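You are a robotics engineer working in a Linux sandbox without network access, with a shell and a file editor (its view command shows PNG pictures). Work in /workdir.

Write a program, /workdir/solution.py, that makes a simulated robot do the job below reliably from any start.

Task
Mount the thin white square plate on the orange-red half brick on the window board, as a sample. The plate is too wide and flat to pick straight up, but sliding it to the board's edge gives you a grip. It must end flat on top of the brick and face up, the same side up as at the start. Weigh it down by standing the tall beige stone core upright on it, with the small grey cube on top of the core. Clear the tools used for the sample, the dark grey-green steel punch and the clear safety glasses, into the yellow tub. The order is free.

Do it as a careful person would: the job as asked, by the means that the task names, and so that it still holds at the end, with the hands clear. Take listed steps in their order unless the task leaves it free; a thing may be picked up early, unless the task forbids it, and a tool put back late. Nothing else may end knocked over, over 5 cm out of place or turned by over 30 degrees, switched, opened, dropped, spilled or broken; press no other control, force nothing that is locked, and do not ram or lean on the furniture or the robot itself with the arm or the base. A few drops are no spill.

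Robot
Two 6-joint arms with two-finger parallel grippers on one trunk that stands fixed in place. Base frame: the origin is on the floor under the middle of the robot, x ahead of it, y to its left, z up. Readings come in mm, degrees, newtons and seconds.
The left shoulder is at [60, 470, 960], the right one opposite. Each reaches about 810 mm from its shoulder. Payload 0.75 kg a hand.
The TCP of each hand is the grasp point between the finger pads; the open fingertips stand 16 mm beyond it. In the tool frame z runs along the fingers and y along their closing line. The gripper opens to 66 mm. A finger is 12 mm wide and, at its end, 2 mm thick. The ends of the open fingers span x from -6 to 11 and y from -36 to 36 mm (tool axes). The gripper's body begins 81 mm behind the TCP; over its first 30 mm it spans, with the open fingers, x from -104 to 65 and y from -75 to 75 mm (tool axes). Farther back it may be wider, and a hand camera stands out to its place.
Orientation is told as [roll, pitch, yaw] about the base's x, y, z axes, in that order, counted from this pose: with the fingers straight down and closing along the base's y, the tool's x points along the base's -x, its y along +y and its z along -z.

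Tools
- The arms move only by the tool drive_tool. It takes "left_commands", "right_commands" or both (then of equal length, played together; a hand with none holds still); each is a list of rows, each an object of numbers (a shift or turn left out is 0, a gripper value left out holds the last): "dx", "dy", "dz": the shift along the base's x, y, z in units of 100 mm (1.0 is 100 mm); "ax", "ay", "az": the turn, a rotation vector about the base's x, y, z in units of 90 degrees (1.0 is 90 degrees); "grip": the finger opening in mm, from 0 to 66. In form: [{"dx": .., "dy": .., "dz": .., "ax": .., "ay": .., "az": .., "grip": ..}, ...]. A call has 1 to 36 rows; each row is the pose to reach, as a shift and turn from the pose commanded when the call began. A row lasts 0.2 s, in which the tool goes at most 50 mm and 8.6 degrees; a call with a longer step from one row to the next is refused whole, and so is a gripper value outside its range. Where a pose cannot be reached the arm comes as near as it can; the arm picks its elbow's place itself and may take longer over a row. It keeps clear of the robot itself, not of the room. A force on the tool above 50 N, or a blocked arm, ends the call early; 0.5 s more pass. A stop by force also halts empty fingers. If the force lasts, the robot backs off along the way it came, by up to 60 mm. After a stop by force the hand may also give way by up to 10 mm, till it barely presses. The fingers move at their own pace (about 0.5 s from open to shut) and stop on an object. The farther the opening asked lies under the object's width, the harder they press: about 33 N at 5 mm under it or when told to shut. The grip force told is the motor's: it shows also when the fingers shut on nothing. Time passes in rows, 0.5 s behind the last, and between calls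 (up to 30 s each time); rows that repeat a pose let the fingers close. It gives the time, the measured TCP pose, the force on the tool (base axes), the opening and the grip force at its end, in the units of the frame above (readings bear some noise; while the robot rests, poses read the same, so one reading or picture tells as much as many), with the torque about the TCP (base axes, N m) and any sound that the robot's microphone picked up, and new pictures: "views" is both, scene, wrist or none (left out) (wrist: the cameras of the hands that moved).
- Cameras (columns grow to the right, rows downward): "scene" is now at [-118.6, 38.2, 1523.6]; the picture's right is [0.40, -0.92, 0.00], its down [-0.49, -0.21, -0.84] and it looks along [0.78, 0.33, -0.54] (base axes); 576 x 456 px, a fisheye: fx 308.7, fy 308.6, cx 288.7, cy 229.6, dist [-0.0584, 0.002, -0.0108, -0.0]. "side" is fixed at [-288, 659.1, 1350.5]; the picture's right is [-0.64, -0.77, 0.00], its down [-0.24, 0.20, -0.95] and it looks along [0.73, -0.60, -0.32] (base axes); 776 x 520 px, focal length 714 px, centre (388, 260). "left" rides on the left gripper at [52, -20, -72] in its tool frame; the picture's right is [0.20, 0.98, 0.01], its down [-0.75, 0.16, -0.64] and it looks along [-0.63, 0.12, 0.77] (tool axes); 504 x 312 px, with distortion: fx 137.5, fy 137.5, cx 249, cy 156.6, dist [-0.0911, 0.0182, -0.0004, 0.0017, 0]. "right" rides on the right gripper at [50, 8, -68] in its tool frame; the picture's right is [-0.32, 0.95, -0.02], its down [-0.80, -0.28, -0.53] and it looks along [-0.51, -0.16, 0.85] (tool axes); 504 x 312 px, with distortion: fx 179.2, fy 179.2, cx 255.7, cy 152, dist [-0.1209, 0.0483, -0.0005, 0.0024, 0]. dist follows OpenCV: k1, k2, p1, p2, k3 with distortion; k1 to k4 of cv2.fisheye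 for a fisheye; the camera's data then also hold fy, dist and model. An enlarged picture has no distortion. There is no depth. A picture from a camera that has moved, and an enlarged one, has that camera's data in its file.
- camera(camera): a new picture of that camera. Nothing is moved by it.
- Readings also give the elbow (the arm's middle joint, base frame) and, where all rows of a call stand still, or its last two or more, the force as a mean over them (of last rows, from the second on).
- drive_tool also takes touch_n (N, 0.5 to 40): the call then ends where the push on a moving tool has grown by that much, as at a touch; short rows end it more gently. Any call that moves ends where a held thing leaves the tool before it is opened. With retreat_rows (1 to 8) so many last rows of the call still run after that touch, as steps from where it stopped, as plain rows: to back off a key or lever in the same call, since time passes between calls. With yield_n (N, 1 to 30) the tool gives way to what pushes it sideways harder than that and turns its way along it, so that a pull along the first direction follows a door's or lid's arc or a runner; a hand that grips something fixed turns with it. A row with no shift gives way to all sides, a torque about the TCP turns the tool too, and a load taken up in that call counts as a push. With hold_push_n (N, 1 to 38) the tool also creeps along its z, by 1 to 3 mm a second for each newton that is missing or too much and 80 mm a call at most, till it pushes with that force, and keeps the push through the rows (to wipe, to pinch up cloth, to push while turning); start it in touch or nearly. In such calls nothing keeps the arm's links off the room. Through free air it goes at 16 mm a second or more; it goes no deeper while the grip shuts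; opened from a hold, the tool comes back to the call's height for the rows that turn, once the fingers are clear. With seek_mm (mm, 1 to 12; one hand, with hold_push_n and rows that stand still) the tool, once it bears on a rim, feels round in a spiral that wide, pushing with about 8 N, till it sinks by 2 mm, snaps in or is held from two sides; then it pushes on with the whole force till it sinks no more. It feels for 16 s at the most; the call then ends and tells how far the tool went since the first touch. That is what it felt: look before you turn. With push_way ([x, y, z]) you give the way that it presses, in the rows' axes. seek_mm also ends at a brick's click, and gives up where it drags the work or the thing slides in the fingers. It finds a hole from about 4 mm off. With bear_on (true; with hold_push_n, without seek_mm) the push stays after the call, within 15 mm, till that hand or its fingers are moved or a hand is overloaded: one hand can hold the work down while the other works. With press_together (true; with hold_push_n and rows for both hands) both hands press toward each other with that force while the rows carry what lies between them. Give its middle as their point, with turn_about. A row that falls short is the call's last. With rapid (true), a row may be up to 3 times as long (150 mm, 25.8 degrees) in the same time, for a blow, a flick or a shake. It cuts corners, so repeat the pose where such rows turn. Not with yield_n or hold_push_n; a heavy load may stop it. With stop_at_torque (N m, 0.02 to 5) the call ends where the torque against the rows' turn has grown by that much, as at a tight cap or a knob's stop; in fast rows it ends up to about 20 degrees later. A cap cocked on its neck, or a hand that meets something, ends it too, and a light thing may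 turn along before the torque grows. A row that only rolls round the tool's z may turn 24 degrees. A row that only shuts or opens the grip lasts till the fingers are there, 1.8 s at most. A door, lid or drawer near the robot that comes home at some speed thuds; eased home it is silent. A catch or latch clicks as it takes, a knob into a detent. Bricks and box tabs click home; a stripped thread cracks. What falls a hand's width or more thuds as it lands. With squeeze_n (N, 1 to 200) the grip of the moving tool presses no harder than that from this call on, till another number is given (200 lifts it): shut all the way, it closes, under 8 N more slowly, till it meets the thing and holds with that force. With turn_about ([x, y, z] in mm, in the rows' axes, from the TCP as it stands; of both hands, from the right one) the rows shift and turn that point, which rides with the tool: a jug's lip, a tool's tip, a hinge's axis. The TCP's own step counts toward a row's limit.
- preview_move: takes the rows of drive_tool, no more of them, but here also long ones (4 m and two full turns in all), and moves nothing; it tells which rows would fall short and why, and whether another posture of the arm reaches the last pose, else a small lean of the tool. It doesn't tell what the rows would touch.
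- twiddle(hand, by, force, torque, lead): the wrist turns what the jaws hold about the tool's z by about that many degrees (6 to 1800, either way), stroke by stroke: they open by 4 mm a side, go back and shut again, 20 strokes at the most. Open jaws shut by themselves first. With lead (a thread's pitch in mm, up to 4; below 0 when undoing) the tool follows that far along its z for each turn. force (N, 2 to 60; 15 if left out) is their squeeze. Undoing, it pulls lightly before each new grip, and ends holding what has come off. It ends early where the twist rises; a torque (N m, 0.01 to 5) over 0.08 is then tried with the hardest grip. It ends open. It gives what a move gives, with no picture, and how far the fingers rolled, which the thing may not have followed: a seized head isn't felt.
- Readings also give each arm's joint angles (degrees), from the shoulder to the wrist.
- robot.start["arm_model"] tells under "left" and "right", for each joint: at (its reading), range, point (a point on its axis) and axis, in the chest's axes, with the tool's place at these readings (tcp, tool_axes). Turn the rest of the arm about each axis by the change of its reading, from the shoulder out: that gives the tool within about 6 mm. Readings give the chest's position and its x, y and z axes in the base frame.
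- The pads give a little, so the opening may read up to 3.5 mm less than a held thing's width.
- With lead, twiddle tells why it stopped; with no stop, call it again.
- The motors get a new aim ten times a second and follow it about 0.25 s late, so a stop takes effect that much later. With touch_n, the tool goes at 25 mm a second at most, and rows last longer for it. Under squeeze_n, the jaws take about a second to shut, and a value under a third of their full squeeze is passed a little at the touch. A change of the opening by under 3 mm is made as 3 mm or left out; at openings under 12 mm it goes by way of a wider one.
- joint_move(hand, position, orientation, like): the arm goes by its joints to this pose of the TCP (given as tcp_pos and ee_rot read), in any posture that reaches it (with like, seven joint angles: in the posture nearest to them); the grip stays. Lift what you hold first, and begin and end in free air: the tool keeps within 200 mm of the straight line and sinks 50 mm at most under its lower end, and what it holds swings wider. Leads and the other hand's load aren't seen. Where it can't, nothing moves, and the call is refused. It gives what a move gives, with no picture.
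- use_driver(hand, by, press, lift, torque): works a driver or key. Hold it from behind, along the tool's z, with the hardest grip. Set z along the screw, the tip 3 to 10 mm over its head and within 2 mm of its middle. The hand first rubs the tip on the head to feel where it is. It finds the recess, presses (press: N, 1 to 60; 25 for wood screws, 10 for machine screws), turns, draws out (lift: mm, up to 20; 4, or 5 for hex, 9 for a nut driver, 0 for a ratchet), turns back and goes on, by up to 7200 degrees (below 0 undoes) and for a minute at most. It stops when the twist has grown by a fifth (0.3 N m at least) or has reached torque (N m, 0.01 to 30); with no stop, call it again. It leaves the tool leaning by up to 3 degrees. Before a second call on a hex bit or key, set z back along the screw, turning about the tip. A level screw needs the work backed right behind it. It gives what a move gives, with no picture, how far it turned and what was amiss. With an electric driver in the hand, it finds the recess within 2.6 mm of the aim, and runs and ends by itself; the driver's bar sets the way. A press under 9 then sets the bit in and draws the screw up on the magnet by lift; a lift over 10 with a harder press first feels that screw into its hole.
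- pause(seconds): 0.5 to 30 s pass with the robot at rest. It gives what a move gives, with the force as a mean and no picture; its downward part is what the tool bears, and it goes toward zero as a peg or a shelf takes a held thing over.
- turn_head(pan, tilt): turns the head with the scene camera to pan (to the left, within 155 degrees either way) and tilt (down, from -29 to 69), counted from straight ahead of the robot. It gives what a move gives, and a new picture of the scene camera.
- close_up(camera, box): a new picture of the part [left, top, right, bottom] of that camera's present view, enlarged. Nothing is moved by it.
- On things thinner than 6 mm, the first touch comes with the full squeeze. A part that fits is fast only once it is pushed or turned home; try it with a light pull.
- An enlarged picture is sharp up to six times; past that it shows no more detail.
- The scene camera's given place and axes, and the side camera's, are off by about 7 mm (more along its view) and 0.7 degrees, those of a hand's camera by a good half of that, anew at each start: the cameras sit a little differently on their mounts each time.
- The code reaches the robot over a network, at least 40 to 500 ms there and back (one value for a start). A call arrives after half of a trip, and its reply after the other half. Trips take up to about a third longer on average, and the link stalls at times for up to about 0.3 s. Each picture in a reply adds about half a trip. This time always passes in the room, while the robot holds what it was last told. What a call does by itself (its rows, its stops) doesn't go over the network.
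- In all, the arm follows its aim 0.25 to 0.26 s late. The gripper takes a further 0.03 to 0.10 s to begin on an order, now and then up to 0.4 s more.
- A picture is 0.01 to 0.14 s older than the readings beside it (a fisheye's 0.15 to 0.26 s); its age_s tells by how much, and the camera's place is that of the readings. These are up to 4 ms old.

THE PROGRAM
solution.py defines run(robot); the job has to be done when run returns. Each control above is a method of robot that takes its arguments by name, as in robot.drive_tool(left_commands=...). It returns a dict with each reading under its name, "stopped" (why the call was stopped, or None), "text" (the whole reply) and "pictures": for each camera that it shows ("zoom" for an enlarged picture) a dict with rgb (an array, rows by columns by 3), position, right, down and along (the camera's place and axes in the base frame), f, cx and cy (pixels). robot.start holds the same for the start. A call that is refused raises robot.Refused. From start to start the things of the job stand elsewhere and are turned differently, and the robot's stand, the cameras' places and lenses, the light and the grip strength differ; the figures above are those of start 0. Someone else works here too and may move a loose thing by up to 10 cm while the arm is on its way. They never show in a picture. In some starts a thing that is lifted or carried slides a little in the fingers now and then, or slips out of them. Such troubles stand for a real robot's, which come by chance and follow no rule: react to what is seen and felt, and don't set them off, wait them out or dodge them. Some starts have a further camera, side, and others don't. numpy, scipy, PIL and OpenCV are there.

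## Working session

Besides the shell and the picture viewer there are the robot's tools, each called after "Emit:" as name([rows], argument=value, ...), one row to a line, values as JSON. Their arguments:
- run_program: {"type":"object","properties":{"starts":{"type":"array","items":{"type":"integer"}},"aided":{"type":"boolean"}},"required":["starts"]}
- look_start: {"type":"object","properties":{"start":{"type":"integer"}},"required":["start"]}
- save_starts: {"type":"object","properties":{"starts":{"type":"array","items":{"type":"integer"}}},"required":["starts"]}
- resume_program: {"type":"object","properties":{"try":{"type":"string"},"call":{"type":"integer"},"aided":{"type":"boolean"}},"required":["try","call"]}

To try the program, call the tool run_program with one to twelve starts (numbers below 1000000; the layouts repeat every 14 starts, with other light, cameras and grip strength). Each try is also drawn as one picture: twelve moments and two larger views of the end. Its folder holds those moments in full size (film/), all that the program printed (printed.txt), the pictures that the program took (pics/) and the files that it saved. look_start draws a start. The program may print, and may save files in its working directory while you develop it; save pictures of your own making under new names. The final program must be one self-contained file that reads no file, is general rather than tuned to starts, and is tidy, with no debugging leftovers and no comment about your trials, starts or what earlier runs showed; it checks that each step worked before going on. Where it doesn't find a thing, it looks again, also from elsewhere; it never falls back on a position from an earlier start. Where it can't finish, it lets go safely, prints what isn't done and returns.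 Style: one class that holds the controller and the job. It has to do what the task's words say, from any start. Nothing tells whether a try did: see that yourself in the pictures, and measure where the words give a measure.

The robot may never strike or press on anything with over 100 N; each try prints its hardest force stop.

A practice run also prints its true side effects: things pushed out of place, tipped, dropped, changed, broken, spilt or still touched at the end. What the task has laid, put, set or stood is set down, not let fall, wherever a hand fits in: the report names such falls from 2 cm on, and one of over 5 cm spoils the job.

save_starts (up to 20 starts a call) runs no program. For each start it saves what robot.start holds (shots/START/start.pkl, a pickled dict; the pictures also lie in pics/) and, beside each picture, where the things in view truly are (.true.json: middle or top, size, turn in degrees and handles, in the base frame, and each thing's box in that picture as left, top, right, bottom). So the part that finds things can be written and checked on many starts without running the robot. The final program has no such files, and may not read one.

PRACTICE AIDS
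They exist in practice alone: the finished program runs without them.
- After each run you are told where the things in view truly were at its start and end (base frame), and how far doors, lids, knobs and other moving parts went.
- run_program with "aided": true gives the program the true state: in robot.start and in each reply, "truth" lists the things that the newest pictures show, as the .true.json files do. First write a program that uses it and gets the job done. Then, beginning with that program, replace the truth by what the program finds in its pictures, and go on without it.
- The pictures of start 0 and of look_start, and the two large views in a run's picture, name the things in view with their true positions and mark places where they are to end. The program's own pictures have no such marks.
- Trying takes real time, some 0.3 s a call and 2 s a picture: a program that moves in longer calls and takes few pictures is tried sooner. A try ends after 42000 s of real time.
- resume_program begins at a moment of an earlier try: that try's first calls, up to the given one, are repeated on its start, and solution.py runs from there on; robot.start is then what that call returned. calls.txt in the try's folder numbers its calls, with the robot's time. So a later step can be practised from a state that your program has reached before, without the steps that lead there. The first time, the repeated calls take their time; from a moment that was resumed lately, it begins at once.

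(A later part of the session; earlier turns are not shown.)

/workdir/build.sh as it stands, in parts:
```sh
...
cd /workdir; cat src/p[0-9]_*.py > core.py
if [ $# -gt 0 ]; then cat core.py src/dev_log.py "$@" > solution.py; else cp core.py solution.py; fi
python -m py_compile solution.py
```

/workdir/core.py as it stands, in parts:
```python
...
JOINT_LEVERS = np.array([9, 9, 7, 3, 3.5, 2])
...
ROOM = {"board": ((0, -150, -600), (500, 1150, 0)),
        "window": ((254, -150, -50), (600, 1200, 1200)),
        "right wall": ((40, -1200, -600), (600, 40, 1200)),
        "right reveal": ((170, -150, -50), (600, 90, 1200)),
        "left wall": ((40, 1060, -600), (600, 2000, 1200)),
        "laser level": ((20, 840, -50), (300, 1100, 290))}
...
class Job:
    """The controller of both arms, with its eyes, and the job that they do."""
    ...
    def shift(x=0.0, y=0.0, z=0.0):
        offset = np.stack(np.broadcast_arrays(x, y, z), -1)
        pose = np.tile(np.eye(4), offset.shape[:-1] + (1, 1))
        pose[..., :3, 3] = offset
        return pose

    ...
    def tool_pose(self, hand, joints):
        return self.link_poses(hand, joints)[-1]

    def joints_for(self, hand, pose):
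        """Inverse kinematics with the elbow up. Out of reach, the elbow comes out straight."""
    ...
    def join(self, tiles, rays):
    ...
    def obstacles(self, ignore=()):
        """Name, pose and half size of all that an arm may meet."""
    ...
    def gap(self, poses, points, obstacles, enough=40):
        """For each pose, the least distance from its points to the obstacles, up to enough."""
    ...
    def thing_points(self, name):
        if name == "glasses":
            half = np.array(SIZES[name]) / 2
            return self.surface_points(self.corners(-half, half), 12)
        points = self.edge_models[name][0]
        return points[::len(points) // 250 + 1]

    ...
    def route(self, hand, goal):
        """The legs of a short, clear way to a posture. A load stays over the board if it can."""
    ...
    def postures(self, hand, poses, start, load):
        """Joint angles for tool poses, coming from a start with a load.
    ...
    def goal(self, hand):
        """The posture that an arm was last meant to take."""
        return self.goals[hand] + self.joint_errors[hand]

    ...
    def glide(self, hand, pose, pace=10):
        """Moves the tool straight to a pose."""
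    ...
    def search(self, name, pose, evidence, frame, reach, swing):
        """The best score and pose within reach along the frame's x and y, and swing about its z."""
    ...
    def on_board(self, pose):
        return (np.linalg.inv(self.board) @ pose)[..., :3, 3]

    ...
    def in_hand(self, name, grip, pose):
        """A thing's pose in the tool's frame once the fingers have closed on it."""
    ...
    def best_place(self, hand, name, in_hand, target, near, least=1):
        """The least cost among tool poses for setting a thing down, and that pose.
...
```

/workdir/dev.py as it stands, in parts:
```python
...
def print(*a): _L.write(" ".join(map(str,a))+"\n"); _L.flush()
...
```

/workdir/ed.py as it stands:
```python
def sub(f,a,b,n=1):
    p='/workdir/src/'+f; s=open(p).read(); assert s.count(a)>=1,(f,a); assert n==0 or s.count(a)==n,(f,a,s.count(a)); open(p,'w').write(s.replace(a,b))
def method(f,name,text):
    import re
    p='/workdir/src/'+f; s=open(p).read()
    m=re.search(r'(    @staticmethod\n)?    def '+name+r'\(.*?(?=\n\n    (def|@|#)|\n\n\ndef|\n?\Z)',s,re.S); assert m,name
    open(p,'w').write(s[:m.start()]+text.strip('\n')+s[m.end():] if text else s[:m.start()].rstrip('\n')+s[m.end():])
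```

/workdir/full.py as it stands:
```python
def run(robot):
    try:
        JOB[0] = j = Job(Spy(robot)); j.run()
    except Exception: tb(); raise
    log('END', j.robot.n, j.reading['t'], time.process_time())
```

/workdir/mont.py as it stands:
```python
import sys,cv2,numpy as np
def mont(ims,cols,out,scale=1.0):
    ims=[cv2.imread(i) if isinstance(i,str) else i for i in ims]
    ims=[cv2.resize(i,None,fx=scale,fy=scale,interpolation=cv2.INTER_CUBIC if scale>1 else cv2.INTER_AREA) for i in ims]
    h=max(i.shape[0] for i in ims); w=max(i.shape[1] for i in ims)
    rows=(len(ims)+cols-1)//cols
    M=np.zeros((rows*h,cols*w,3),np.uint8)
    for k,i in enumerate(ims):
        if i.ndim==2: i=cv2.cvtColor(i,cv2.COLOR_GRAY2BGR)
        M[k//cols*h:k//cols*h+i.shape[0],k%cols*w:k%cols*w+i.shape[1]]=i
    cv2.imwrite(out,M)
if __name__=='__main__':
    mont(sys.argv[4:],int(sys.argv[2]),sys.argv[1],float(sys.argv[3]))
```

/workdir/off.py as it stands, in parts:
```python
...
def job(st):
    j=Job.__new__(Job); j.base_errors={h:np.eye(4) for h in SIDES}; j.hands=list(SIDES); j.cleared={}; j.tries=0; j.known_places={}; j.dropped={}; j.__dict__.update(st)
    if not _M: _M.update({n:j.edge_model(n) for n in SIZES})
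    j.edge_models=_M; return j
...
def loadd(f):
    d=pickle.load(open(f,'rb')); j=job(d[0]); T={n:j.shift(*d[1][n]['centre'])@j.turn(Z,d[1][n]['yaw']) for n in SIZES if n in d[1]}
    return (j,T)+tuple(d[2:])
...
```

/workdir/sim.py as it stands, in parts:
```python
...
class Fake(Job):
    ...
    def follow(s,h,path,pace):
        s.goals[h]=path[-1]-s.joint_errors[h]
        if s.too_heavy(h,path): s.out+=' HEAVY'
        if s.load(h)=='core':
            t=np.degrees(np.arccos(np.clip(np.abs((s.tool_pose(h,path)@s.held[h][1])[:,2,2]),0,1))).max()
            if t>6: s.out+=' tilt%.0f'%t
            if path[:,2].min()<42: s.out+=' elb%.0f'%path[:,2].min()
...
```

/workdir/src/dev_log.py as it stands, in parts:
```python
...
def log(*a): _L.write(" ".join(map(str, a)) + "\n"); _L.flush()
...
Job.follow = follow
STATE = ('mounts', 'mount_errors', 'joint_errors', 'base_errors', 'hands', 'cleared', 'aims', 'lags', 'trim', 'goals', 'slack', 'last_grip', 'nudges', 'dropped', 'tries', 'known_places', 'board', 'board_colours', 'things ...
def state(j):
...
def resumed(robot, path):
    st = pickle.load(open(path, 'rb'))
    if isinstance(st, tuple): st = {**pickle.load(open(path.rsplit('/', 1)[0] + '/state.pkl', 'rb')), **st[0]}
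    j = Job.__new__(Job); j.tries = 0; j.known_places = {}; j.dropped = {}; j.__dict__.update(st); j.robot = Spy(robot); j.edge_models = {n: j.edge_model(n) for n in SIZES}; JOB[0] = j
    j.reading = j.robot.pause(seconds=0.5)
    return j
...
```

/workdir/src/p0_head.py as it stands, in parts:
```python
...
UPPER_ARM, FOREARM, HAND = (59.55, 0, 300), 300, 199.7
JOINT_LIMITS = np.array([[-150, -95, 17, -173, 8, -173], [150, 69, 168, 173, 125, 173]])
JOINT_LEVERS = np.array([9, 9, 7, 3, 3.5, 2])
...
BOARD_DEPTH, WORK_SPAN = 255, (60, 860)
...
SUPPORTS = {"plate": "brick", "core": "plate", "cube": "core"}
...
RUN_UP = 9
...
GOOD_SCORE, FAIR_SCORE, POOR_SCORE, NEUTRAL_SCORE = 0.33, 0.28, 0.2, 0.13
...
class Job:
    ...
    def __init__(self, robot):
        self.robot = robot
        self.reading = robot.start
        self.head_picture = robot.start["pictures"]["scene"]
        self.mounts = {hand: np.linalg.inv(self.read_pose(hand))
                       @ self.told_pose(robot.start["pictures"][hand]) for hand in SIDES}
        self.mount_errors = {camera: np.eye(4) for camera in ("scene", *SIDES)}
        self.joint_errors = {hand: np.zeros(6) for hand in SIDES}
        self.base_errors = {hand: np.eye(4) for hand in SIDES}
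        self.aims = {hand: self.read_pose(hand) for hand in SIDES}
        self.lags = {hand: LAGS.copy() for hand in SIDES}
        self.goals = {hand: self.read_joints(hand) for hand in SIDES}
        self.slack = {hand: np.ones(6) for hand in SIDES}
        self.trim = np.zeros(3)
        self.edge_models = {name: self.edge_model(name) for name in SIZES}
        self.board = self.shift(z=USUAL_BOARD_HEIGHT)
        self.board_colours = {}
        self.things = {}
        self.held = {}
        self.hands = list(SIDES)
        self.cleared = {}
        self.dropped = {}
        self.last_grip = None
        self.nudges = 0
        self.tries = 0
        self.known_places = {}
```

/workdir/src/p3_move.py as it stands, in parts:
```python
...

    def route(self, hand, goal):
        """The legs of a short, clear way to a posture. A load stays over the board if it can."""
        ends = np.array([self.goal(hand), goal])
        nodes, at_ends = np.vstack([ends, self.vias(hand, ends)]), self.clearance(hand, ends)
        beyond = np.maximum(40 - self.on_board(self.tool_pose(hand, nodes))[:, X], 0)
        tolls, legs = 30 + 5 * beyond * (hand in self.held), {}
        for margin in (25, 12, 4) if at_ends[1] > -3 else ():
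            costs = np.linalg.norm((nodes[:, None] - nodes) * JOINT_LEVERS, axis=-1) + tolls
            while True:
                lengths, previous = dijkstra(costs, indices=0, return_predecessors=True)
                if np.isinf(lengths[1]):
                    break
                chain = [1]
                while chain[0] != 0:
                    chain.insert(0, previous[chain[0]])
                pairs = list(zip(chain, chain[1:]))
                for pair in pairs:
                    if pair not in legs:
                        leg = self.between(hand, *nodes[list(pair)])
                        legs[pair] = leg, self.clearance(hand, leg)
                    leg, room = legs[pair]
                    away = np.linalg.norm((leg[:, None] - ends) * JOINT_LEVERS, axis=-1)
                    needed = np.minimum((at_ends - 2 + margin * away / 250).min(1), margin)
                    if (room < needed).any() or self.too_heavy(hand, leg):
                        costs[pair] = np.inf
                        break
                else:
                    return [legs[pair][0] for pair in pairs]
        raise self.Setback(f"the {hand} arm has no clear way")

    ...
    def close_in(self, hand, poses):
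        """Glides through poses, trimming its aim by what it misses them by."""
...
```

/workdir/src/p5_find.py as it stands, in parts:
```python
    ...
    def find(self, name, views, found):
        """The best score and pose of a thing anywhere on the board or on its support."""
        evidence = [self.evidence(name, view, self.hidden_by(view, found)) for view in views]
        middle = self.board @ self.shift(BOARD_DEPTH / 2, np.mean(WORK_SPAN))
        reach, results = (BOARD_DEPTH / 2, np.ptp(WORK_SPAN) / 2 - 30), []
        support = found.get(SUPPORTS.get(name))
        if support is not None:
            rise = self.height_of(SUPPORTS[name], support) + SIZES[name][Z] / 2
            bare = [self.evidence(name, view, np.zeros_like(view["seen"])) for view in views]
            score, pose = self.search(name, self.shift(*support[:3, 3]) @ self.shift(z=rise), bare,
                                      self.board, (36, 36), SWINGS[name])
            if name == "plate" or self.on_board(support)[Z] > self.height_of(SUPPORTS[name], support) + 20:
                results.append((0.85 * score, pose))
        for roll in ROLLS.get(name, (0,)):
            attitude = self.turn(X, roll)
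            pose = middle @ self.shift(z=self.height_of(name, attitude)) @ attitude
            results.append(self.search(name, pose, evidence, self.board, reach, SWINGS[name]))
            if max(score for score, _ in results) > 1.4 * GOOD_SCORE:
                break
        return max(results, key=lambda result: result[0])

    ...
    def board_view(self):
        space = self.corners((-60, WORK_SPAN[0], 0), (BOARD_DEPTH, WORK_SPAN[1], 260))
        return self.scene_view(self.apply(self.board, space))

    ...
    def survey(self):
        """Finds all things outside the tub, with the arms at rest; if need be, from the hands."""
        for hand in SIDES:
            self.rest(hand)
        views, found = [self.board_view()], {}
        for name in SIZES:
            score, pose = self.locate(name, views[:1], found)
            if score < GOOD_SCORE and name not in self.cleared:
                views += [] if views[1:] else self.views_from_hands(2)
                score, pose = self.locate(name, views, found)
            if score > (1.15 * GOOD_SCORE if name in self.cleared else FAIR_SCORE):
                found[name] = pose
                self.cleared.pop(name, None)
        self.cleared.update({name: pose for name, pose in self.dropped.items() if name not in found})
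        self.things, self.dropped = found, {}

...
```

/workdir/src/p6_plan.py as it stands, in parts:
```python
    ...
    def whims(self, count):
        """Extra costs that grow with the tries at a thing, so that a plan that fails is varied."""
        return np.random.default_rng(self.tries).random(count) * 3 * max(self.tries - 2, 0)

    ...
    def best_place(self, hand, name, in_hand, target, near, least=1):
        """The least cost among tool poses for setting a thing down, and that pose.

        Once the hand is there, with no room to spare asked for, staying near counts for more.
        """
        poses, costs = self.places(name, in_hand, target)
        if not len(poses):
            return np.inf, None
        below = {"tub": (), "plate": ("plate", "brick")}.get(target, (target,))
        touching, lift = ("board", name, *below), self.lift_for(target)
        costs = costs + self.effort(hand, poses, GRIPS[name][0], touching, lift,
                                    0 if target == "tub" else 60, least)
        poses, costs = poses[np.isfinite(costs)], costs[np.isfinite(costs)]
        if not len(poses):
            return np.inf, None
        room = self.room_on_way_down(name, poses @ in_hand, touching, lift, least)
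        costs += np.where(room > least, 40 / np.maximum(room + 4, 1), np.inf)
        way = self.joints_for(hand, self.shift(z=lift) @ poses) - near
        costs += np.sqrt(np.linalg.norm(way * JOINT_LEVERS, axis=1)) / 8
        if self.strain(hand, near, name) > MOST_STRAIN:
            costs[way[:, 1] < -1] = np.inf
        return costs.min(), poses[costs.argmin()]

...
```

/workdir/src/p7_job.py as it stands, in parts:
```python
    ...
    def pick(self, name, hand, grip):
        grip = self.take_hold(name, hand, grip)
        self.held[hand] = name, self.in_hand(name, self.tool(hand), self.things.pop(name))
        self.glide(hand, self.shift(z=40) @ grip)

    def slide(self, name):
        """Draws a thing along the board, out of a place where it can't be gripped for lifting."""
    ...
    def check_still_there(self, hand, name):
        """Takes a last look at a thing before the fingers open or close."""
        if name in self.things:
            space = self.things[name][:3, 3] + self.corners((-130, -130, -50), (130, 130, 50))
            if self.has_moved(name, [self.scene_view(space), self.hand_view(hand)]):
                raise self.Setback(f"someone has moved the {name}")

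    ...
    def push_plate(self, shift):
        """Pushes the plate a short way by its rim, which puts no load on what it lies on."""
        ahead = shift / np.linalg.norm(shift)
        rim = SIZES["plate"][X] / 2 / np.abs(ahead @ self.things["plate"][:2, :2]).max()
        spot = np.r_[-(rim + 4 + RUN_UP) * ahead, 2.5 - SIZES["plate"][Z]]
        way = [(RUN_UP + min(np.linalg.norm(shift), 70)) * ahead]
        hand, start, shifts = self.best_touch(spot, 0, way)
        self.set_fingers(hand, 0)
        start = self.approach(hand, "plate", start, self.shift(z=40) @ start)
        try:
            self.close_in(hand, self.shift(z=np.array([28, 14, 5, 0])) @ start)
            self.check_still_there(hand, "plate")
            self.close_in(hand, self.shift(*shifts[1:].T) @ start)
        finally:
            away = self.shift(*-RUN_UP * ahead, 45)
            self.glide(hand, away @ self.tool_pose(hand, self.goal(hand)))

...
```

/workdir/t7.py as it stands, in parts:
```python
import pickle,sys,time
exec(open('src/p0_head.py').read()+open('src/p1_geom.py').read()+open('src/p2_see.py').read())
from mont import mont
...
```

```bash
cd /workdir; cat > t35.py <<'E'
from sim import *
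j,T,views=loadd('runs/025_start45/d073_last_punch.pkl')
tool=j.tool('left'); j.__class__=Fake; j.w={'left':23,'right':66}; j.out=''; j.robot=R; j.rng=np.random.default_rng(0)
j.held['left']=('punch',j.in_hand('punch',tool,j.things.pop('punch')))
j.glide('left',j.shift(z=42)@tool)
c,pose=j.best_place('left',*j.held['left'],'tub',j.goal('left'),least=-2)
pose=j.shift(z=145)@pose
for leg in j.route('left',j.postures('left',pose,j.goal('left'),'punch')):
    j.send=lambda h,aims: globals().update(A=aims)
    Job.follow(j,'left',leg,24); print('leg')
    for k,a in enumerate(A):
        p=j.tool_pose('left',j.joints_for('left',j.base_errors['left']@a)+j.joint_errors['left'])@j.held['left'][1]
        print(k+1,j.on_board(p),j.on_board(p@j.shift(-91)),j.on_board(p@j.shift(91)), j.gap(p[None],j.thing_points('punch'),[o for o in j.obstacles() if o[0]=='glasses'],200))
E
python t35.py; python - <<'E'
from mont import *
import glob
mont(['runs/025_start45/d056_survey.jpg','runs/025_start45/d102_survey.jpg'],1,'v/a.png',0.8)
E
```

```text
leg
1 [103.1 533.1  75.9] [101.1 442.2  78.6] [105.2 624.   73.1] [42.9]
2 [100.  532.6  86.8] [ 98.5 441.6  89.8] [101.4 623.5  83.8] [49.2]
3 [ 93.7 532.7 101. ] [ 92.2 441.8 104. ] [ 95.2 623.7  97.9] [58.4]
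4 [ 86.1 533.  118.2] [ 84.6 442.  121.3] [ 87.6 623.9 115.2] [71.7]
5 [ 77.9 533.3 137. ] [ 76.3 442.3 140.1] [ 79.4 624.2 133.9] [88.4]
6 [ 69.7 533.6 155.8] [ 68.1 442.6 158.9] [ 71.2 624.5 152.7] [106.4]
7 [ 62.2 533.9 173.1] [ 60.6 442.9 176.1] [ 63.7 624.8 170. ] [123.6]
8 [ 56.  534.1 187.3] [ 54.4 443.2 190.4] [ 57.6 625.1 184.2] [137.8]
9 [ 51.8 534.3 196.9] [ 50.2 443.4 200. ] [ 53.4 625.2 193.8] [147.4]
10 [ 50.3 534.4 200.5] [ 48.6 443.5 203.6] [ 51.9 625.3 197.4] [151.]
leg
1 [ 51.4 535.1 198.4] [ 49.3 444.2 200.7] [ 53.5 626.1 196.1] [149.3]
2 [ 54.7 537.3 192.4] [ 51.4 446.4 192.5] [ 57.9 628.3 192.4] [144.]
3 [ 57.4 541.5 190.8] [ 52.9 450.7 188.3] [ 61.9 632.4 193.2] [141.1]
4 [ 60.  547.8 192.8] [ 53.9 457.1 187.7] [ 66.  638.4 197.9] [141.6]
5 [ 63.1 555.4 195.2] [ 55.2 465.2 186.8] [ 71.1 645.7 203.6] [142.3]
6 [ 66.8 564.3 198. ] [ 56.7 474.7 185.9] [ 76.9 653.9 210.2] [143.]
7 [ 71.  574.3 201.3] [ 58.6 485.6 184.8] [ 83.4 662.9 217.7] [144.]
8 [ 75.5 585.1 204.8] [ 60.7 497.9 183.8] [ 90.3 672.4 225.9] [143.8]
9 [ 80.4 596.7 208.7] [ 63.2 511.2 182.7] [ 97.6 682.2 234.6] [142.8]
10 [ 84.7 609.4 215.4] [ 65.4 526.  184.6] [104.  692.9 246.1] [144.7]
11 [ 87.  624.1 228.5] [ 66.3 542.7 193.5] [107.8 705.5 263.6] [153.7]
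12 [ 92.3 636.9 232.8] [ 69.7 558.4 192.6] [115.  715.3 273. ] [153.]
13 [ 95.9 650.9 232.6] [ 71.  576.1 187.1] [120.7 725.6 278.2] [148.5]
14 [102.3 662.8 236.7] [ 76.  591.6 186.5] [128.6 733.9 286.9] [150.7]
15 [108.1 674.6 241. ] [ 80.6 607.3 186.4] [135.7 742.  295.7] [155.2]
16 [113.2 686.3 245.2] [ 84.6 622.9 186.5] [141.7 749.7 303.9] [161.3]
17 [118.  697.2 249.1] [ 88.7 637.7 186.8] [147.2 756.6 311.5] [168.6]
18 [122.4 707.2 252.8] [ 92.6 651.5 187.3] [152.2 762.9 318.3] [176.5]
19 [126.3 716.1 256.2] [ 96.2 664.  187.9] [156.5 768.3 324.4] [184.5]
20 [129.7 723.8 259.1] [ 99.4 674.8 188.6] [160.1 772.8 329.5] [192.]
21 [132.5 730.1 261.5] [102.1 683.8 189.3] [163.  776.5 333.6] [198.6]
22 [134.6 734.8 263.3] [104.2 690.5 189.9] [165.1 779.2 336.7] [200.]
23 [135.9 737.8 264.4] [105.5 694.7 190.3] [166.4 780.8 338.6] [200.]
24 [136.4 738.8 264.8] [105.9 696.1 190.4] [166.8 781.4 339.2] [200.]
leg
1 [136.7 738.6 257. ] [106.9 695.4 182.7] [166.4 781.8 331.4] [200.]
2 [137.1 738.3 242.6] [107.3 695.1 168.2] [166.9 781.5 316.9] [191.9]
3 [138.3 737.5 232.1] [108.  694.6 157.8] [168.7 780.4 306.4] [184.7]
```

View /workdir/v/a.png

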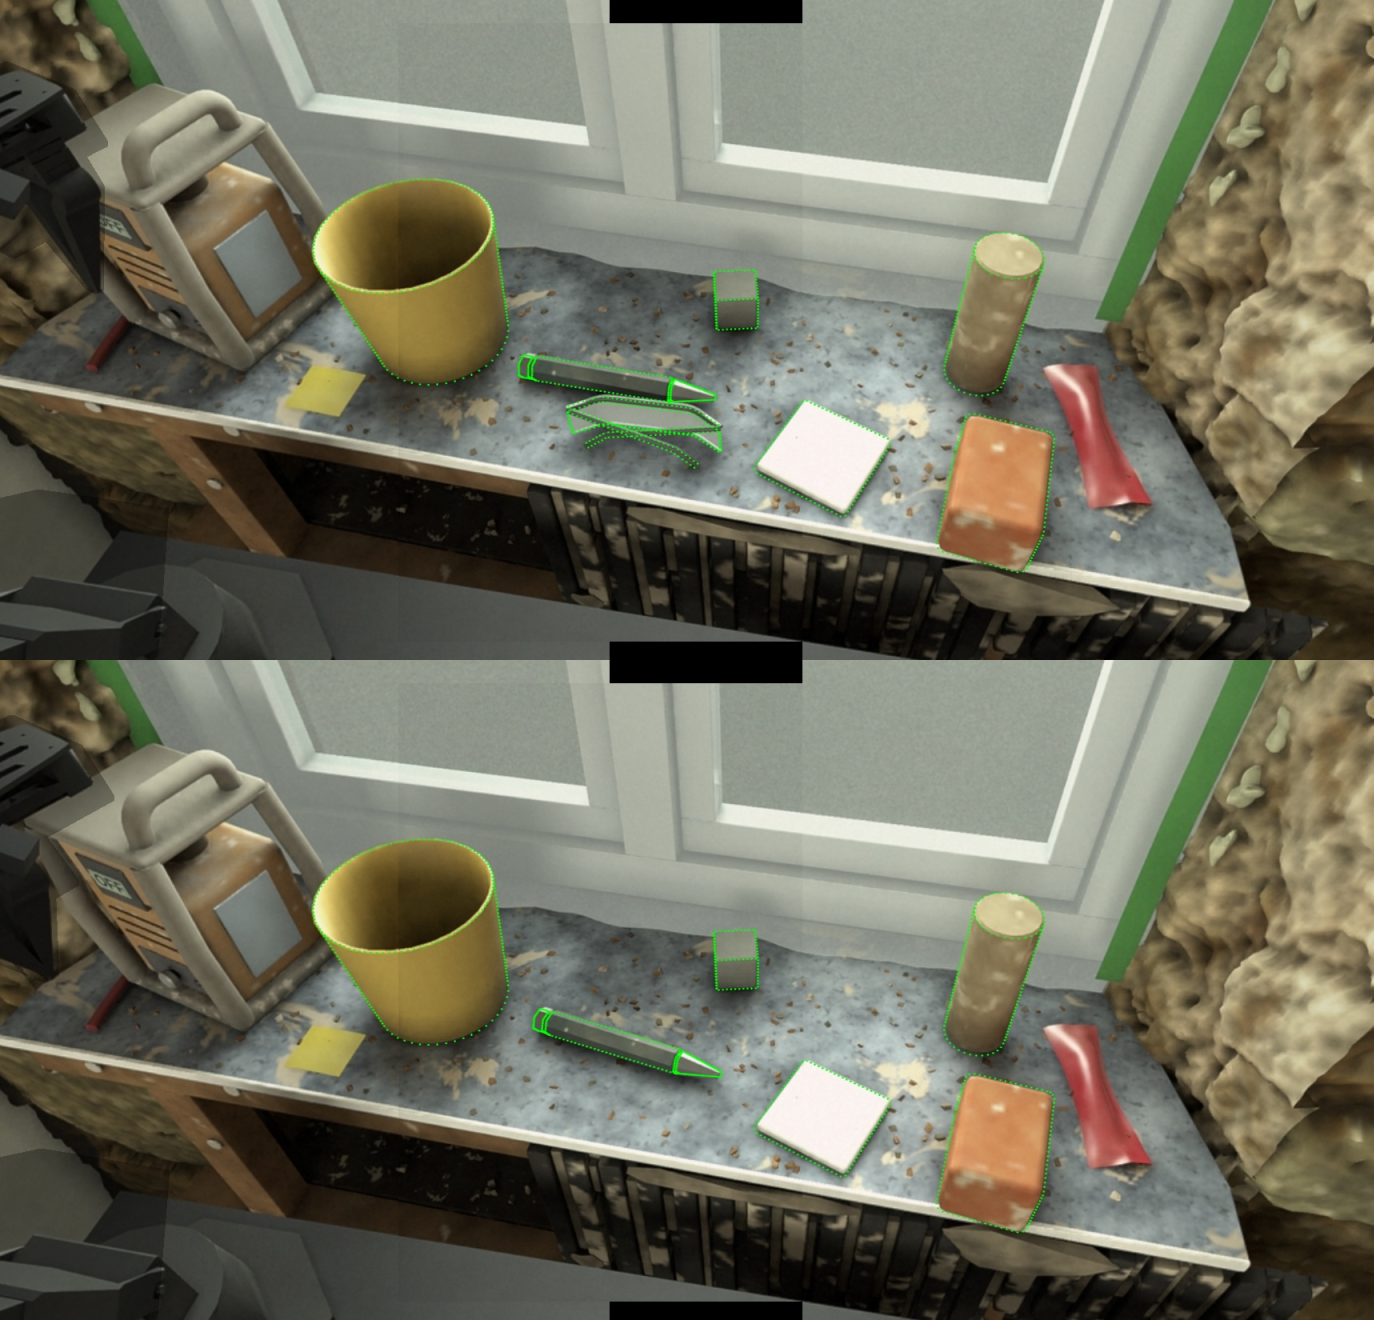

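```bash
cd /workdir; for d in runs/02[45]_start*; do echo -n "${d:5} "; grep SURVEY $d/log.txt | python3 -c "
import sys,re
L=[dict(re.findall(r'(\w{3})\[[^\]]*\](?:e\[[^\]]*\])?0(\.\d\d)',l)) for l in sys.stdin]
print(' | '.join(n+' '+' '.join(l.get(n,'--') for l in [L[0]]+L[-4:]) for n in ('bri','pla','cor','cub')))"; done; python - <<'E'
from mont import *
ims=[cv2.imread('runs/025_start34/d%s_survey.jpg'%k)[330:800,950:1500] for k in ('229','274')]
mont(ims,2,'v/a.png',1)
E
```

```text
024_start29 bri .64 .41 .41 .45 .46 | pla .66 .63 .65 .47 .47 | cor .58 .57 .57 .59 .55 | cub .52 .50 .51 .50 .43
024_start30 bri .69 .42 .37 .45 .45 | pla .79 .78 .79 .56 .56 | cor .48 .48 .45 .57 .54 | cub .55 .56 .56 .56 .39
024_start31 bri .52 .38 .29 .37 .37 | pla .59 .56 .65 .44 .45 | cor .53 .51 .52 .52 .49 | cub .51 .53 .53 .52 .35
024_start33 bri .63 .39 .37 .40 .40 | pla .66 .63 .64 .49 .50 | cor .46 .50 .47 .51 .55 | cub .48 .51 .51 .51 .32
024_start36 bri .64 .64 .41 .41 .41 | pla .64 .64 .69 .45 .45 | cor .51 .55 .51 .66 .62 | cub .53 .53 .53 .52 .45
024_start37 bri .64 .40 .38 .43 .44 | pla .69 .66 .69 .47 .47 | cor .55 .54 .54 .53 .50 | cub .47 .47 .48 .48 .40
024_start39 bri .66 .31 .41 .40 .41 | pla .67 .70 .48 .48 .48 | cor .58 .58 .63 .63 .58 | cub .52 .55 .54 .46 .45
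024_start40 bri .65 .41 .41 .41 .42 | pla .75 .52 .53 .53 .53 | cor .54 .56 .56 .56 .53 | cub .45 .46 .50 .51 .52
024_start41 bri .47 .42 .33 .42 .41 | pla .74 .76 .74 .50 .50 | cor .59 .60 .59 .58 .53 | cub .52 .58 .58 .58 .49
024_start42 bri .57 .57 .57 .57 .57 | pla .73 .73 .73 .73 .72 | cor .56 .56 .56 .56 .56 | cub .40 .42 .42 .42 .42
025_start28 bri .59 .38 .41 .41 .42 | pla .72 .71 .68 .49 .49 | cor .58 .58 .60 .57 .55 | cub .41 .44 .43 .44 .43
025_start32 bri .61 .41 .31 .40 .41 | pla .69 .73 .74 .45 .46 | cor .44 .45 .44 .51 .49 | cub .46 .50 .50 .50 .40
025_start34 bri .62 -- -- -- -- | pla .76 .46 .45 .46 .45 | cor .59 .59 .59 .59 .59 | cub .41 .40 .39 .40 .40
025_start35 bri .67 .42 .43 .43 .43 | pla .70 .56 .48 .48 .48 | cor .47 .46 .48 .48 .52 | cub .46 .50 .49 .45 .37
025_start38 bri .64 .40 .34 .42 .42 | pla .67 .73 .73 .49 .49 | cor .59 .59 .59 .55 .55 | cub .46 .52 .51 .52 .44
025_start42 bri .62 .39 .44 .44 .46 | pla .72 .69 .66 .47 .47 | cor .60 .60 .56 .58 .52 | cub .40 .43 .44 .43 .38
025_start43 bri .66 .40 .46 .48 .48 | pla .64 .70 .48 .48 .48 | cor .54 .51 .57 .57 .55 | cub .48 .48 .48 .49 .41
025_start44 bri .57 .43 .41 .43 .44 | pla .79 .77 .77 .52 .52 | cor .48 .49 .49 .55 .52 | cub .52 .54 .55 .54 .36
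025_start45 bri .61 .39 .39 .39 .39 | pla .61 .42 .42 .42 .42 | cor .56 .54 .54 .54 .54 | cub .53 .39 .40 .39 .40
025_start47 bri .64 .42 .40 .42 .42 | pla .66 .66 .65 .50 .50 | cor .40 .44 .42 .46 .48 | cub .48 .49 .49 .49 .40
```

View /workdir/v/a.png

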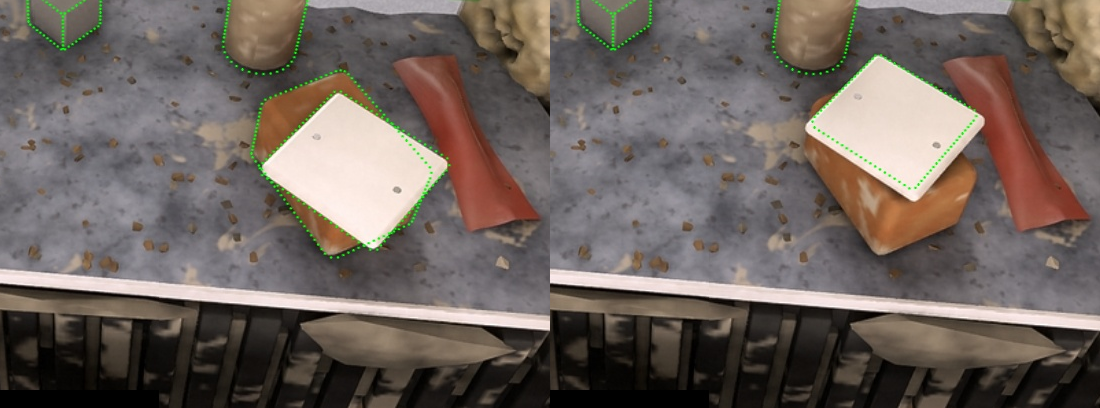

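```bash
cd /workdir; sed -n '/^PICK core right/,/^PICK core left/p' runs/025_start42/log.txt | cut -c1-170 | sed 's/  */ /g' | head -32; echo; sed -n '/^PICK cube left/,/^PICK cube right/p' runs/025_start43/log.txt | cut -c1-170 | sed 's/  */ /g' | head -30
```

```text
PICK core right b10 l50
 269 fingers 66 -> 66.0 force 0.0
 270 t739 r to [-132.8 -73.9 391.8] err [0.5 0.9 0.2] rot 0.3 q [ 54 -24 79 -31 118 78] F [ -3 -8 -15] w 66.0
 271 t743 r to [ 61.8 217.6 268.6] err [-0.9 0.7 0.6] rot 0.1 q [ 63 14 72 -42 66 61] F [ -8 -17 -8] w 66.0
 272 t745 r to [171.1 205. 138.6] err [-1.4 0.1 -0.6] rot 0.2 q [ 52 29 75 -46 45 66] F [1 3 7] w 66.0
 look cor[217 208 72]e[-2 -1 2] s:0.38 r:0.55
 -> cor[217 208 72]e[-2 -1 2]
 277 t754 r* to [186.3 204.1 130.9] err [ 0.4 0.9 -0.6] rot 0.2 q [ 50 31 72 -44 45 63] F [-14 -16 -1] w 66.0
 278 t756 r* to [197. 204.7 121.9] err [ 0.2 -1.3 -0. ] rot 0.2 q [ 49 33 70 -44 44 63] F [-15 -16 0] w 66.0
 279 t758 r* to [213.8 205.8 107.7] err [-0.2 0.4 0.6] rot 0.2 q [ 48 37 66 -44 43 62] F [-16 -17 0] w 66.0
 280 t759 r* to [223. 206.3 100. ] err [ 0.3 -0.5 -0.3] rot 0.3 q [ 48 39 64 -43 43 61] F [-16 -16 -1] w 66.0
 last core s:0.37 r:0.56
 283 fingers 0 -> 54.7 force 20.9
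 284 t766 r* to [223. 206.3 140. ] err [-0.1 3. -8.3] rot 0.8 q [ 49 40 57 -41 51 58] F [-20 -25 -11] w 54.7
PUT core plate
!! SETBACK in put the core can't be set down as it is held
 285 fingers 0 -> 54.7 force 21.1
PUT core plate
!! SETBACK in put the core can't be set down as it is held
 286 fingers 0 -> 54.7 force 21.1
PUT core plate
!! SETBACK in put the core can't be set down as it is held
 287 fingers 0 -> 54.7 force 21.0
PUT core board
 288 t774 r to [100.6 390.5 129.6] err [-0.4 3.4 -7.4] rot 0.5 q [ 63 43 52 -27 41 36] F [-12 -28 -10] w 54.7
 refit cor[100 393 94]e[4 0 0] moved [ 1.2 -0. 1. ] [-0. 0.2 -0. ] s:0.36 r:0.51 tilt 0
 FEEL b40 l50 [100.5 390.5 101.2]
 293 t783 r* to [100.5 390.5 119.2] err [ -1.6 0.7 -10.7] rot 1.0 q [ 63 43 54 -28 40 38] F [4 8 0] w 54.7
 294 t785 r* to [100.5 390.5 108.2] err [-1.7 1. -0.7] rot 0.9 q [ 63 43 55 -28 39 38] F [2 7 1] w 54.7
 295 t786 r* to [100.5 390.5 104.4] err [-1.9 1.1 0.6] rot 0.8 q [ 63 43 55 -28 39 38] F [2 6 0] w 54.7
 296 t787 r* to [100.5 390.5 100.5] err [-1.3 1.5 2. ] rot 0.8 q [ 63 44 55 -28 38 38] F [1 4 1] w 54.7
 297 t788 r* to [100.5 390.5 96.6] err [-1.2 1.9 3.4] rot 0.6 q [ 63 44 56 -29 37 39] F [ 4 11 3] w 54.7

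PICK cube left b-24 l55
 318 fingers 62 -> 62.2 force 0.1
 319 t784 l to [149.9 413.6 130.7] err [1.5 1.4 0.8] rot 0.4 q [ 47 23 88 -50 25 60] F [-12 13 0] w 62.2
 320 t786 l to [149.9 413.6 60.7] err [-0.3 1.5 -1.3] rot 0.3 q [ 47 28 93 -74 19 87] F [ 1 -3 5] w 62.2
 look cub[196 395 20]e[ 7 -6 0] s:0.36 l:0.53
 -> cub[196 395 20]e[ 7 -6 0]
 325 t794 l* to [165.5 409.9 53.9] err [-0.3 -1.3 -0.6] rot 0.3 q [ 46 32 89 -70 19 82] F [-12 12 4] w 62.2
 326 t796 l* to [176.1 405.6 45.8] err [-0.2 0.8 -1.8] rot 0.3 q [ 45 34 87 -70 19 82] F [-13 12 4] w 62.2
 327 t797 l* to [192.8 398.9 33.2] err [-1.8 0.7 0.3] rot 0.3 q [ 45 38 82 -68 18 79] F [-14 12 4] w 62.2
 328 t798 l* to [201.9 395.2 26.3] err [ 0.6 -0.9 0.9] rot 0.2 q [ 44 40 78 -66 18 76] F [-14 13 4] w 62.2
 last cube s:0.35 l:0.48
 331 fingers 0 -> 39.4 force 27.0
 332 t805 l* to [201.9 395.2 66.3] err [ 1.6 -1.9 3. ] rot 0.5 q [ 44 37 77 -53 21 63] F [ 4 -4 -10] w 39.4
PUT cube core
 333 t810 l to [122.2 298.6 302.3] err [-0.5 -1.9 -0.8] rot 0.4 q [ 53 36 33 -10 57 11] F [-20 28 -18] w 39.4
 334 t812 l to [ 46.4 206.6 273.1] err [ 0.2 -1.9 -0.8] rot 0.4 q [60 45 22 0 58 0] F [-13 24 -13] w 39.4
 refit cub[ 44 208 265]e[14 1 -1] moved [ 1.6 0. -2.2] [ 0. 5.5 -0. ] s:0.35 l:0.46 tilt 0
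 look cor[ 46 208 144]e[ 2 -3 -1] s:0.56 l:0.32
 -> cor[ 46 208 144]e[ 2 -3 -1]
 339 t821 l to [ 46.3 204.4 273.5] err [ 2.5 -4.1 -18.8] rot 1.6 q [ 66 46 25 -28 56 31] F [ 8 -18 8] w 39.4
 refit cub[ 46 202 247]e[10 -5 -1] moved [-0. -0. 0.7] [0. 1. 0.] s:0.35 l:0.50 tilt 4
 look cor[ 46 208 144]e[ 2 -3 -1] s:0.48 l:0.33
 -> cor[ 46 208 144]e[ 2 -3 -1]
 344 t829 l to [ 48.1 206.6 273.9] err [-0.1 -3.1 -9.5] rot 0.9 q [ 70 46 29 -46 55 49] F [ 3 -3 -1] w 39.4
 refit cub[ 46 205 256]e[ 9 -6 -1] moved [ 0.4 0. -0.1] [ 0. 1. -0.] s:0.35 l:0.53 tilt 12
 look cor[ 46 208 144]e[ 2 -3 -1] s:0.48 l:0.34
 -> cor[ 46 208 144]e[ 2 -3 -1]
 349 t838 l to [ 47.5 205.7 274.2] err [-3. -1. 7.] rot 0.7 q [ 63 46 19 -12 60 13] F [-5 10 -6] w 39.4
 refit cub[ 42 207 273]e[16 2 -2] moved [-0.1 0. 0.3] [ 0. 0.5 -0. ] s:0.35 l:0.46 tilt 2
 look cor[ 46 208 144]e[ 2 -3 -1] s:0.56 l:0.32
```

```bash
cd /workdir; cat > t36.py <<'E'
import glob,re,sys
for d in sorted(sum([glob.glob('runs/%s_start*/log.txt'%p) for p in sys.argv[1:]],[])):
    out=[];cur=None
    for l in open(d):
        if l.startswith(('PUT','PICK','DRAG','PUSH','SURVEY')):
            if cur and cur[1]<48: out.append('%s e%d z%d'%tuple(cur))
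            cur=[' '.join(w[:4] for w in l.split()[:3 if l[:3]=='PUT' else 2 if l[:3]=='PIC' else 1]),999,0] if not l.startswith('SURVEY') else None
        m=re.search(r' ([lr])\*? to.*err \[(.*?)\].* q \[(.*?)\]',l)
        if m and cur:
            e=int(m[3].split()[2]); cur[1]=min(cur[1],e); cur[2]=min(cur[2],float(m[2].split()[2]))
    print(d[5:-8],'; '.join(out))
E
python t36.py 024 025
```

```text
024_start29 PICK punc e46 z-6; PUT punc tub e43 z-1; PICK glas e41 z-2; PUT cube core e29 z-9
024_start30 PUT cube core e33 z-1
024_start31 PUSH e31 z-2; PUT cube core e34 z-1
024_start33 PUT cube core e30 z-2
024_start36 
024_start37 PUT core plat e22 z-20; PUT cube core e39 z-3
024_start39 DRAG e41 z-1; PUSH e32 z-2
024_start40 
024_start41 PICK punc e47 z-3; PUT core plat e43 z-11; PUT cube core e34 z-4
024_start42 
025_start28 
025_start32 PICK punc e47 z-3; PUT punc tub e45 z-1; PUSH e30 z-1; PUT cube core e36 z-2
025_start34 PUSH e36 z-4
025_start35 
025_start38 PICK punc e47 z-6; PUT punc tub e46 z-1; PUT cube core e34 z-1
025_start42 
025_start43 PICK punc e45 z-3; PUT punc tub e44 z-2; PICK glas e41 z-1; PUT cube core e19 z-18; PUT cube boar e23 z-2
025_start44 PICK punc e47 z-3; PUT cube core e34 z-7
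025_start45 PUT punc tub e33 z-1; PUT punc tub e32 z-4; DRAG e33 z-1; PUT plat bric e32 z-2; PUSH e33 z-2; PUT core plat e31 z-6; PUT cube core e28 z0
025_start47 PUT cube core e37 z-3
```

```bash
cd /workdir; cp -r src src_v4; cat > e10.py <<'E'
from ed import *
sub('p0_head.py','JOINT_LIMITS = np.array([[-150, -95, 17,','JOINT_LIMITS = np.array([[-150, -95, 25,')
sub('p0_head.py','''        self.things = {}
''','''        self.things = {}
        self.last_seen = {}
''')
sub('p3_move.py','''        """The legs of a short, clear way to a posture. A load stays over the board if it can."""''','''        """The legs of a short, clear way to a posture, with a load well in from the edge."""''')
sub('p3_move.py','''        beyond = np.maximum(40 - self.on_board(self.tool_pose(hand, nodes))[:, X], 0)
        tolls, legs = 30 + 5 * beyond * (hand in self.held), {}''','''        outward = np.maximum(BOARD_DEPTH / 2 - self.on_board(self.tool_pose(hand, nodes))[:, X], 0)
        tolls, legs = 30 + 5 * outward * (hand in self.held), {}''')
sub('p5_find.py','''        support = found.get(SUPPORTS.get(name))
''','''        support = {**self.last_seen, **found}.get(SUPPORTS.get(name))
''')
sub('p5_find.py','''        if name in self.things:
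            guesses.append((self.things[name], GOOD_SCORE))''','''        if name in self.last_seen:
            guesses.append((self.last_seen[name], GOOD_SCORE))''')
sub('p5_find.py','''        views, found = [self.board_view()], {}
''','''        self.last_seen.update(self.things)
        views, found = [self.board_view()], {}
''')
sub('p7_job.py','''        self.glide(hand, self.shift(z=40) @ grip)

''','''        self.last_seen.pop(name, None)
        self.glide(hand, self.shift(z=40) @ grip)

''')
sub('p7_job.py','''            self.close_in(hand, self.shift(*shifts[1:].T) @ start)
''','''            self.close_in(hand, self.shift(*shifts[1:].T) @ start)
            self.things["plate"] = self.shift(*shifts[-1] - RUN_UP * ahead) @ self.things["plate"]
''')
sub('p6_plan.py','costs[way[:, 1] < -1] = np.inf','costs[way[:, 1] < least / 2] = np.inf')
sub('p4_calib.py','np.random.default_rng(0)','np.random.default_rng(self.tries)')
sub('dev_log.py',"'known_places', 'board',","'known_places', 'last_seen', 'board',")
sub('dev_log.py',"j.tries = 0;","j.tries = 0; j.last_seen = {};")
E
PYTHONPATH=/workdir python e10.py; sed -i 's/j.tries=0;/j.tries=0; j.last_seen={};/' off.py; ./build.sh full.py; python t35.py | awk 'NR%2==1' | cut -c1-90
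cat > t37.py <<'E'
from off import *
j,T,views=loadd('runs/025_start34/d229_survey.pkl'); j2,T,views=loadd('runs/025_start34/d274_survey.pkl')
j.rest=lambda h:0; j.board_view=lambda:views[0]; j.views_from_hands=lambda n:[]
loc=j.locate
def l(n,*a):
    r=loc(n,*a)
    if n in('brick','plate'): print(n,'%.2f'%r[0],(r[1]-T[n])[:3,3])
    return r
j.locate=l
for k in range(2): j.survey(); print(list(j.things))
E
python t37.py
```

```text
leg
2 [100.  532.6  86.8] [ 98.5 441.6  89.8] [101.4 623.5  83.8] [49.2]
4 [ 86.1 533.  118.2] [ 84.6 442.  121.3] [ 87.6 623.9 115.2] [71.7]
6 [ 69.7 533.6 155.8] [ 68.1 442.6 158.9] [ 71.2 624.5 152.7] [106.4]
8 [ 56.  534.1 187.3] [ 54.4 443.2 190.4] [ 57.6 625.1 184.2] [137.8]
10 [ 50.3 534.4 200.5] [ 48.6 443.5 203.6] [ 51.9 625.3 197.4] [151.]
1 [ 51.4 535.1 198.4] [ 49.3 444.2 200.7] [ 53.5 626.1 196.1] [149.3]
3 [ 57.4 541.5 190.8] [ 52.9 450.7 188.3] [ 61.9 632.4 193.2] [141.1]
5 [ 63.1 555.4 195.2] [ 55.2 465.2 186.8] [ 71.1 645.7 203.6] [142.3]
7 [ 71.  574.3 201.3] [ 58.6 485.6 184.8] [ 83.4 662.9 217.7] [144.]
9 [ 80.4 596.7 208.7] [ 63.2 511.2 182.7] [ 97.6 682.2 234.6] [142.8]
11 [ 87.  624.1 228.5] [ 66.3 542.7 193.5] [107.8 705.5 263.6] [153.7]
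13 [ 95.9 650.9 232.6] [ 71.  576.1 187.1] [120.7 725.6 278.2] [148.5]
15 [108.1 674.6 241. ] [ 80.6 607.3 186.4] [135.7 742.  295.7] [155.2]
17 [118.  697.2 249.1] [ 88.7 637.7 186.8] [147.2 756.6 311.5] [168.6]
19 [126.3 716.1 256.2] [ 96.2 664.  187.9] [156.5 768.3 324.4] [184.5]
21 [132.5 730.1 261.5] [102.1 683.8 189.3] [163.  776.5 333.6] [198.6]
23 [135.9 737.8 264.4] [105.5 694.7 190.3] [166.4 780.8 338.6] [200.]
leg
2 [137.1 738.3 242.6] [107.3 695.1 168.2] [166.9 781.5 316.9] [191.9]
brick 0.30 [ 1.6 -2.5  1.8]
brick 0.30 [ 1.6 -2.5  1.8]
plate 0.80 [ 0.  -2.4  1.3]
['tub', 'brick', 'plate', 'core', 'cube']
brick 0.42 [ 2.  -2.1  1.8]
plate 0.81 [-0.1 -2.4  1.3]
['tub', 'brick', 'plate', 'core', 'cube']
```

```bash
cd /workdir; cat > e11.py <<'E'
from ed import *
sub('p3_move.py','''    def route(self, hand, goal):
        """The legs of a short, clear way to a posture, with a load well in from the edge."""''','''    def hazards(self, hand, nodes):
        """For each pair of postures, how much the way between them is over things or the edge."""
        spots = self.on_board(self.tool_pose(hand, nodes))
        x, y, _ = np.linspace(spots[:, None], spots, 7).reshape(-1, 3).T
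        room = self.gap(self.board @ self.shift(x, y), np.array([(0, 0, 5)]),
                        self.obstacles((*ROOM, "table", "tub")))
        hazards = (np.maximum(120 - x, 0) / 50) ** 2 + (40 - room) / 8
        return hazards.reshape(7, len(nodes), -1).mean(0)

    def route(self, hand, goal):
        """The legs of a short, clear way to a posture. A load keeps over bare board if it can."""''')
sub('p3_move.py','''        outward = np.maximum(BOARD_DEPTH / 2 - self.on_board(self.tool_pose(hand, nodes))[:, X], 0)
        tolls, legs = 30 + 5 * outward * (hand in self.held), {}
''','''        weights, legs = 1 + self.hazards(hand, nodes) if hand in self.held else 1, {}
''')
sub('p3_move.py','''costs = np.linalg.norm((nodes[:, None] - nodes) * JOINT_LEVERS, axis=-1) + tolls''','''costs = 30 + weights * np.linalg.norm((nodes[:, None] - nodes) * JOINT_LEVERS, axis=-1)''')
E
PYTHONPATH=/workdir python e11.py; ./build.sh full.py; time python t35.py | awk 'NR%2==1 || /leg/' | cut -c1-90
```

```text
leg
2 [104.9 532.9  91.8] [103.4 441.9  94.8] [106.5 623.8  88.8] [56.2]
4 [103.4 533.8 125.5] [101.8 442.9 128.5] [104.9 624.8 122.5] [84.7]
6 [102.5 534.4 143.7] [100.9 443.4 146.7] [104.1 625.3 140.7] [101.1]
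leg
1 [ 98.  534.7 146.9] [ 96.5 443.8 149.8] [ 99.6 625.7 144. ] [102.6]
3 [ 76.3 534.3 172. ] [ 74.7 443.4 175.1] [ 77.9 625.3 168.9] [123.]
5 [ 54.1 534.4 196.3] [ 52.5 443.4 199.4] [ 55.7 625.3 193.1] [146.8]
leg
2 [ 54.7 537.3 192.4] [ 51.4 446.4 192.5] [ 57.9 628.3 192.4] [144.]
4 [ 60.  547.8 192.8] [ 53.9 457.1 187.7] [ 66.  638.4 197.9] [141.6]
6 [ 66.8 564.3 198. ] [ 56.7 474.7 185.9] [ 76.9 653.9 210.2] [143.]
8 [ 75.5 585.1 204.8] [ 60.7 497.9 183.8] [ 90.3 672.4 225.9] [143.8]
10 [ 84.7 609.4 215.4] [ 65.4 526.  184.6] [104.  692.9 246.1] [144.7]
12 [ 92.3 636.9 232.8] [ 69.7 558.4 192.6] [115.  715.3 273. ] [153.]
14 [102.3 662.8 236.7] [ 76.  591.6 186.5] [128.6 733.9 286.9] [150.7]
16 [113.2 686.3 245.2] [ 84.6 622.9 186.5] [141.7 749.7 303.9] [161.3]
18 [122.4 707.2 252.8] [ 92.6 651.5 187.3] [152.2 762.9 318.3] [176.5]
20 [129.7 723.8 259.1] [ 99.4 674.8 188.6] [160.1 772.8 329.5] [192.]
22 [134.6 734.8 263.3] [104.2 690.5 189.9] [165.1 779.2 336.7] [200.]
24 [136.4 738.8 264.8] [105.9 696.1 190.4] [166.8 781.4 339.2] [200.]
leg
1 [136.7 738.6 257. ] [106.9 695.4 182.7] [166.4 781.8 331.4] [200.]
3 [138.3 737.5 232.1] [108.  694.6 157.8] [168.7 780.4 306.4] [184.7]
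real	0m3.176s
user	0m3.132s
sys	0m0.161s
```

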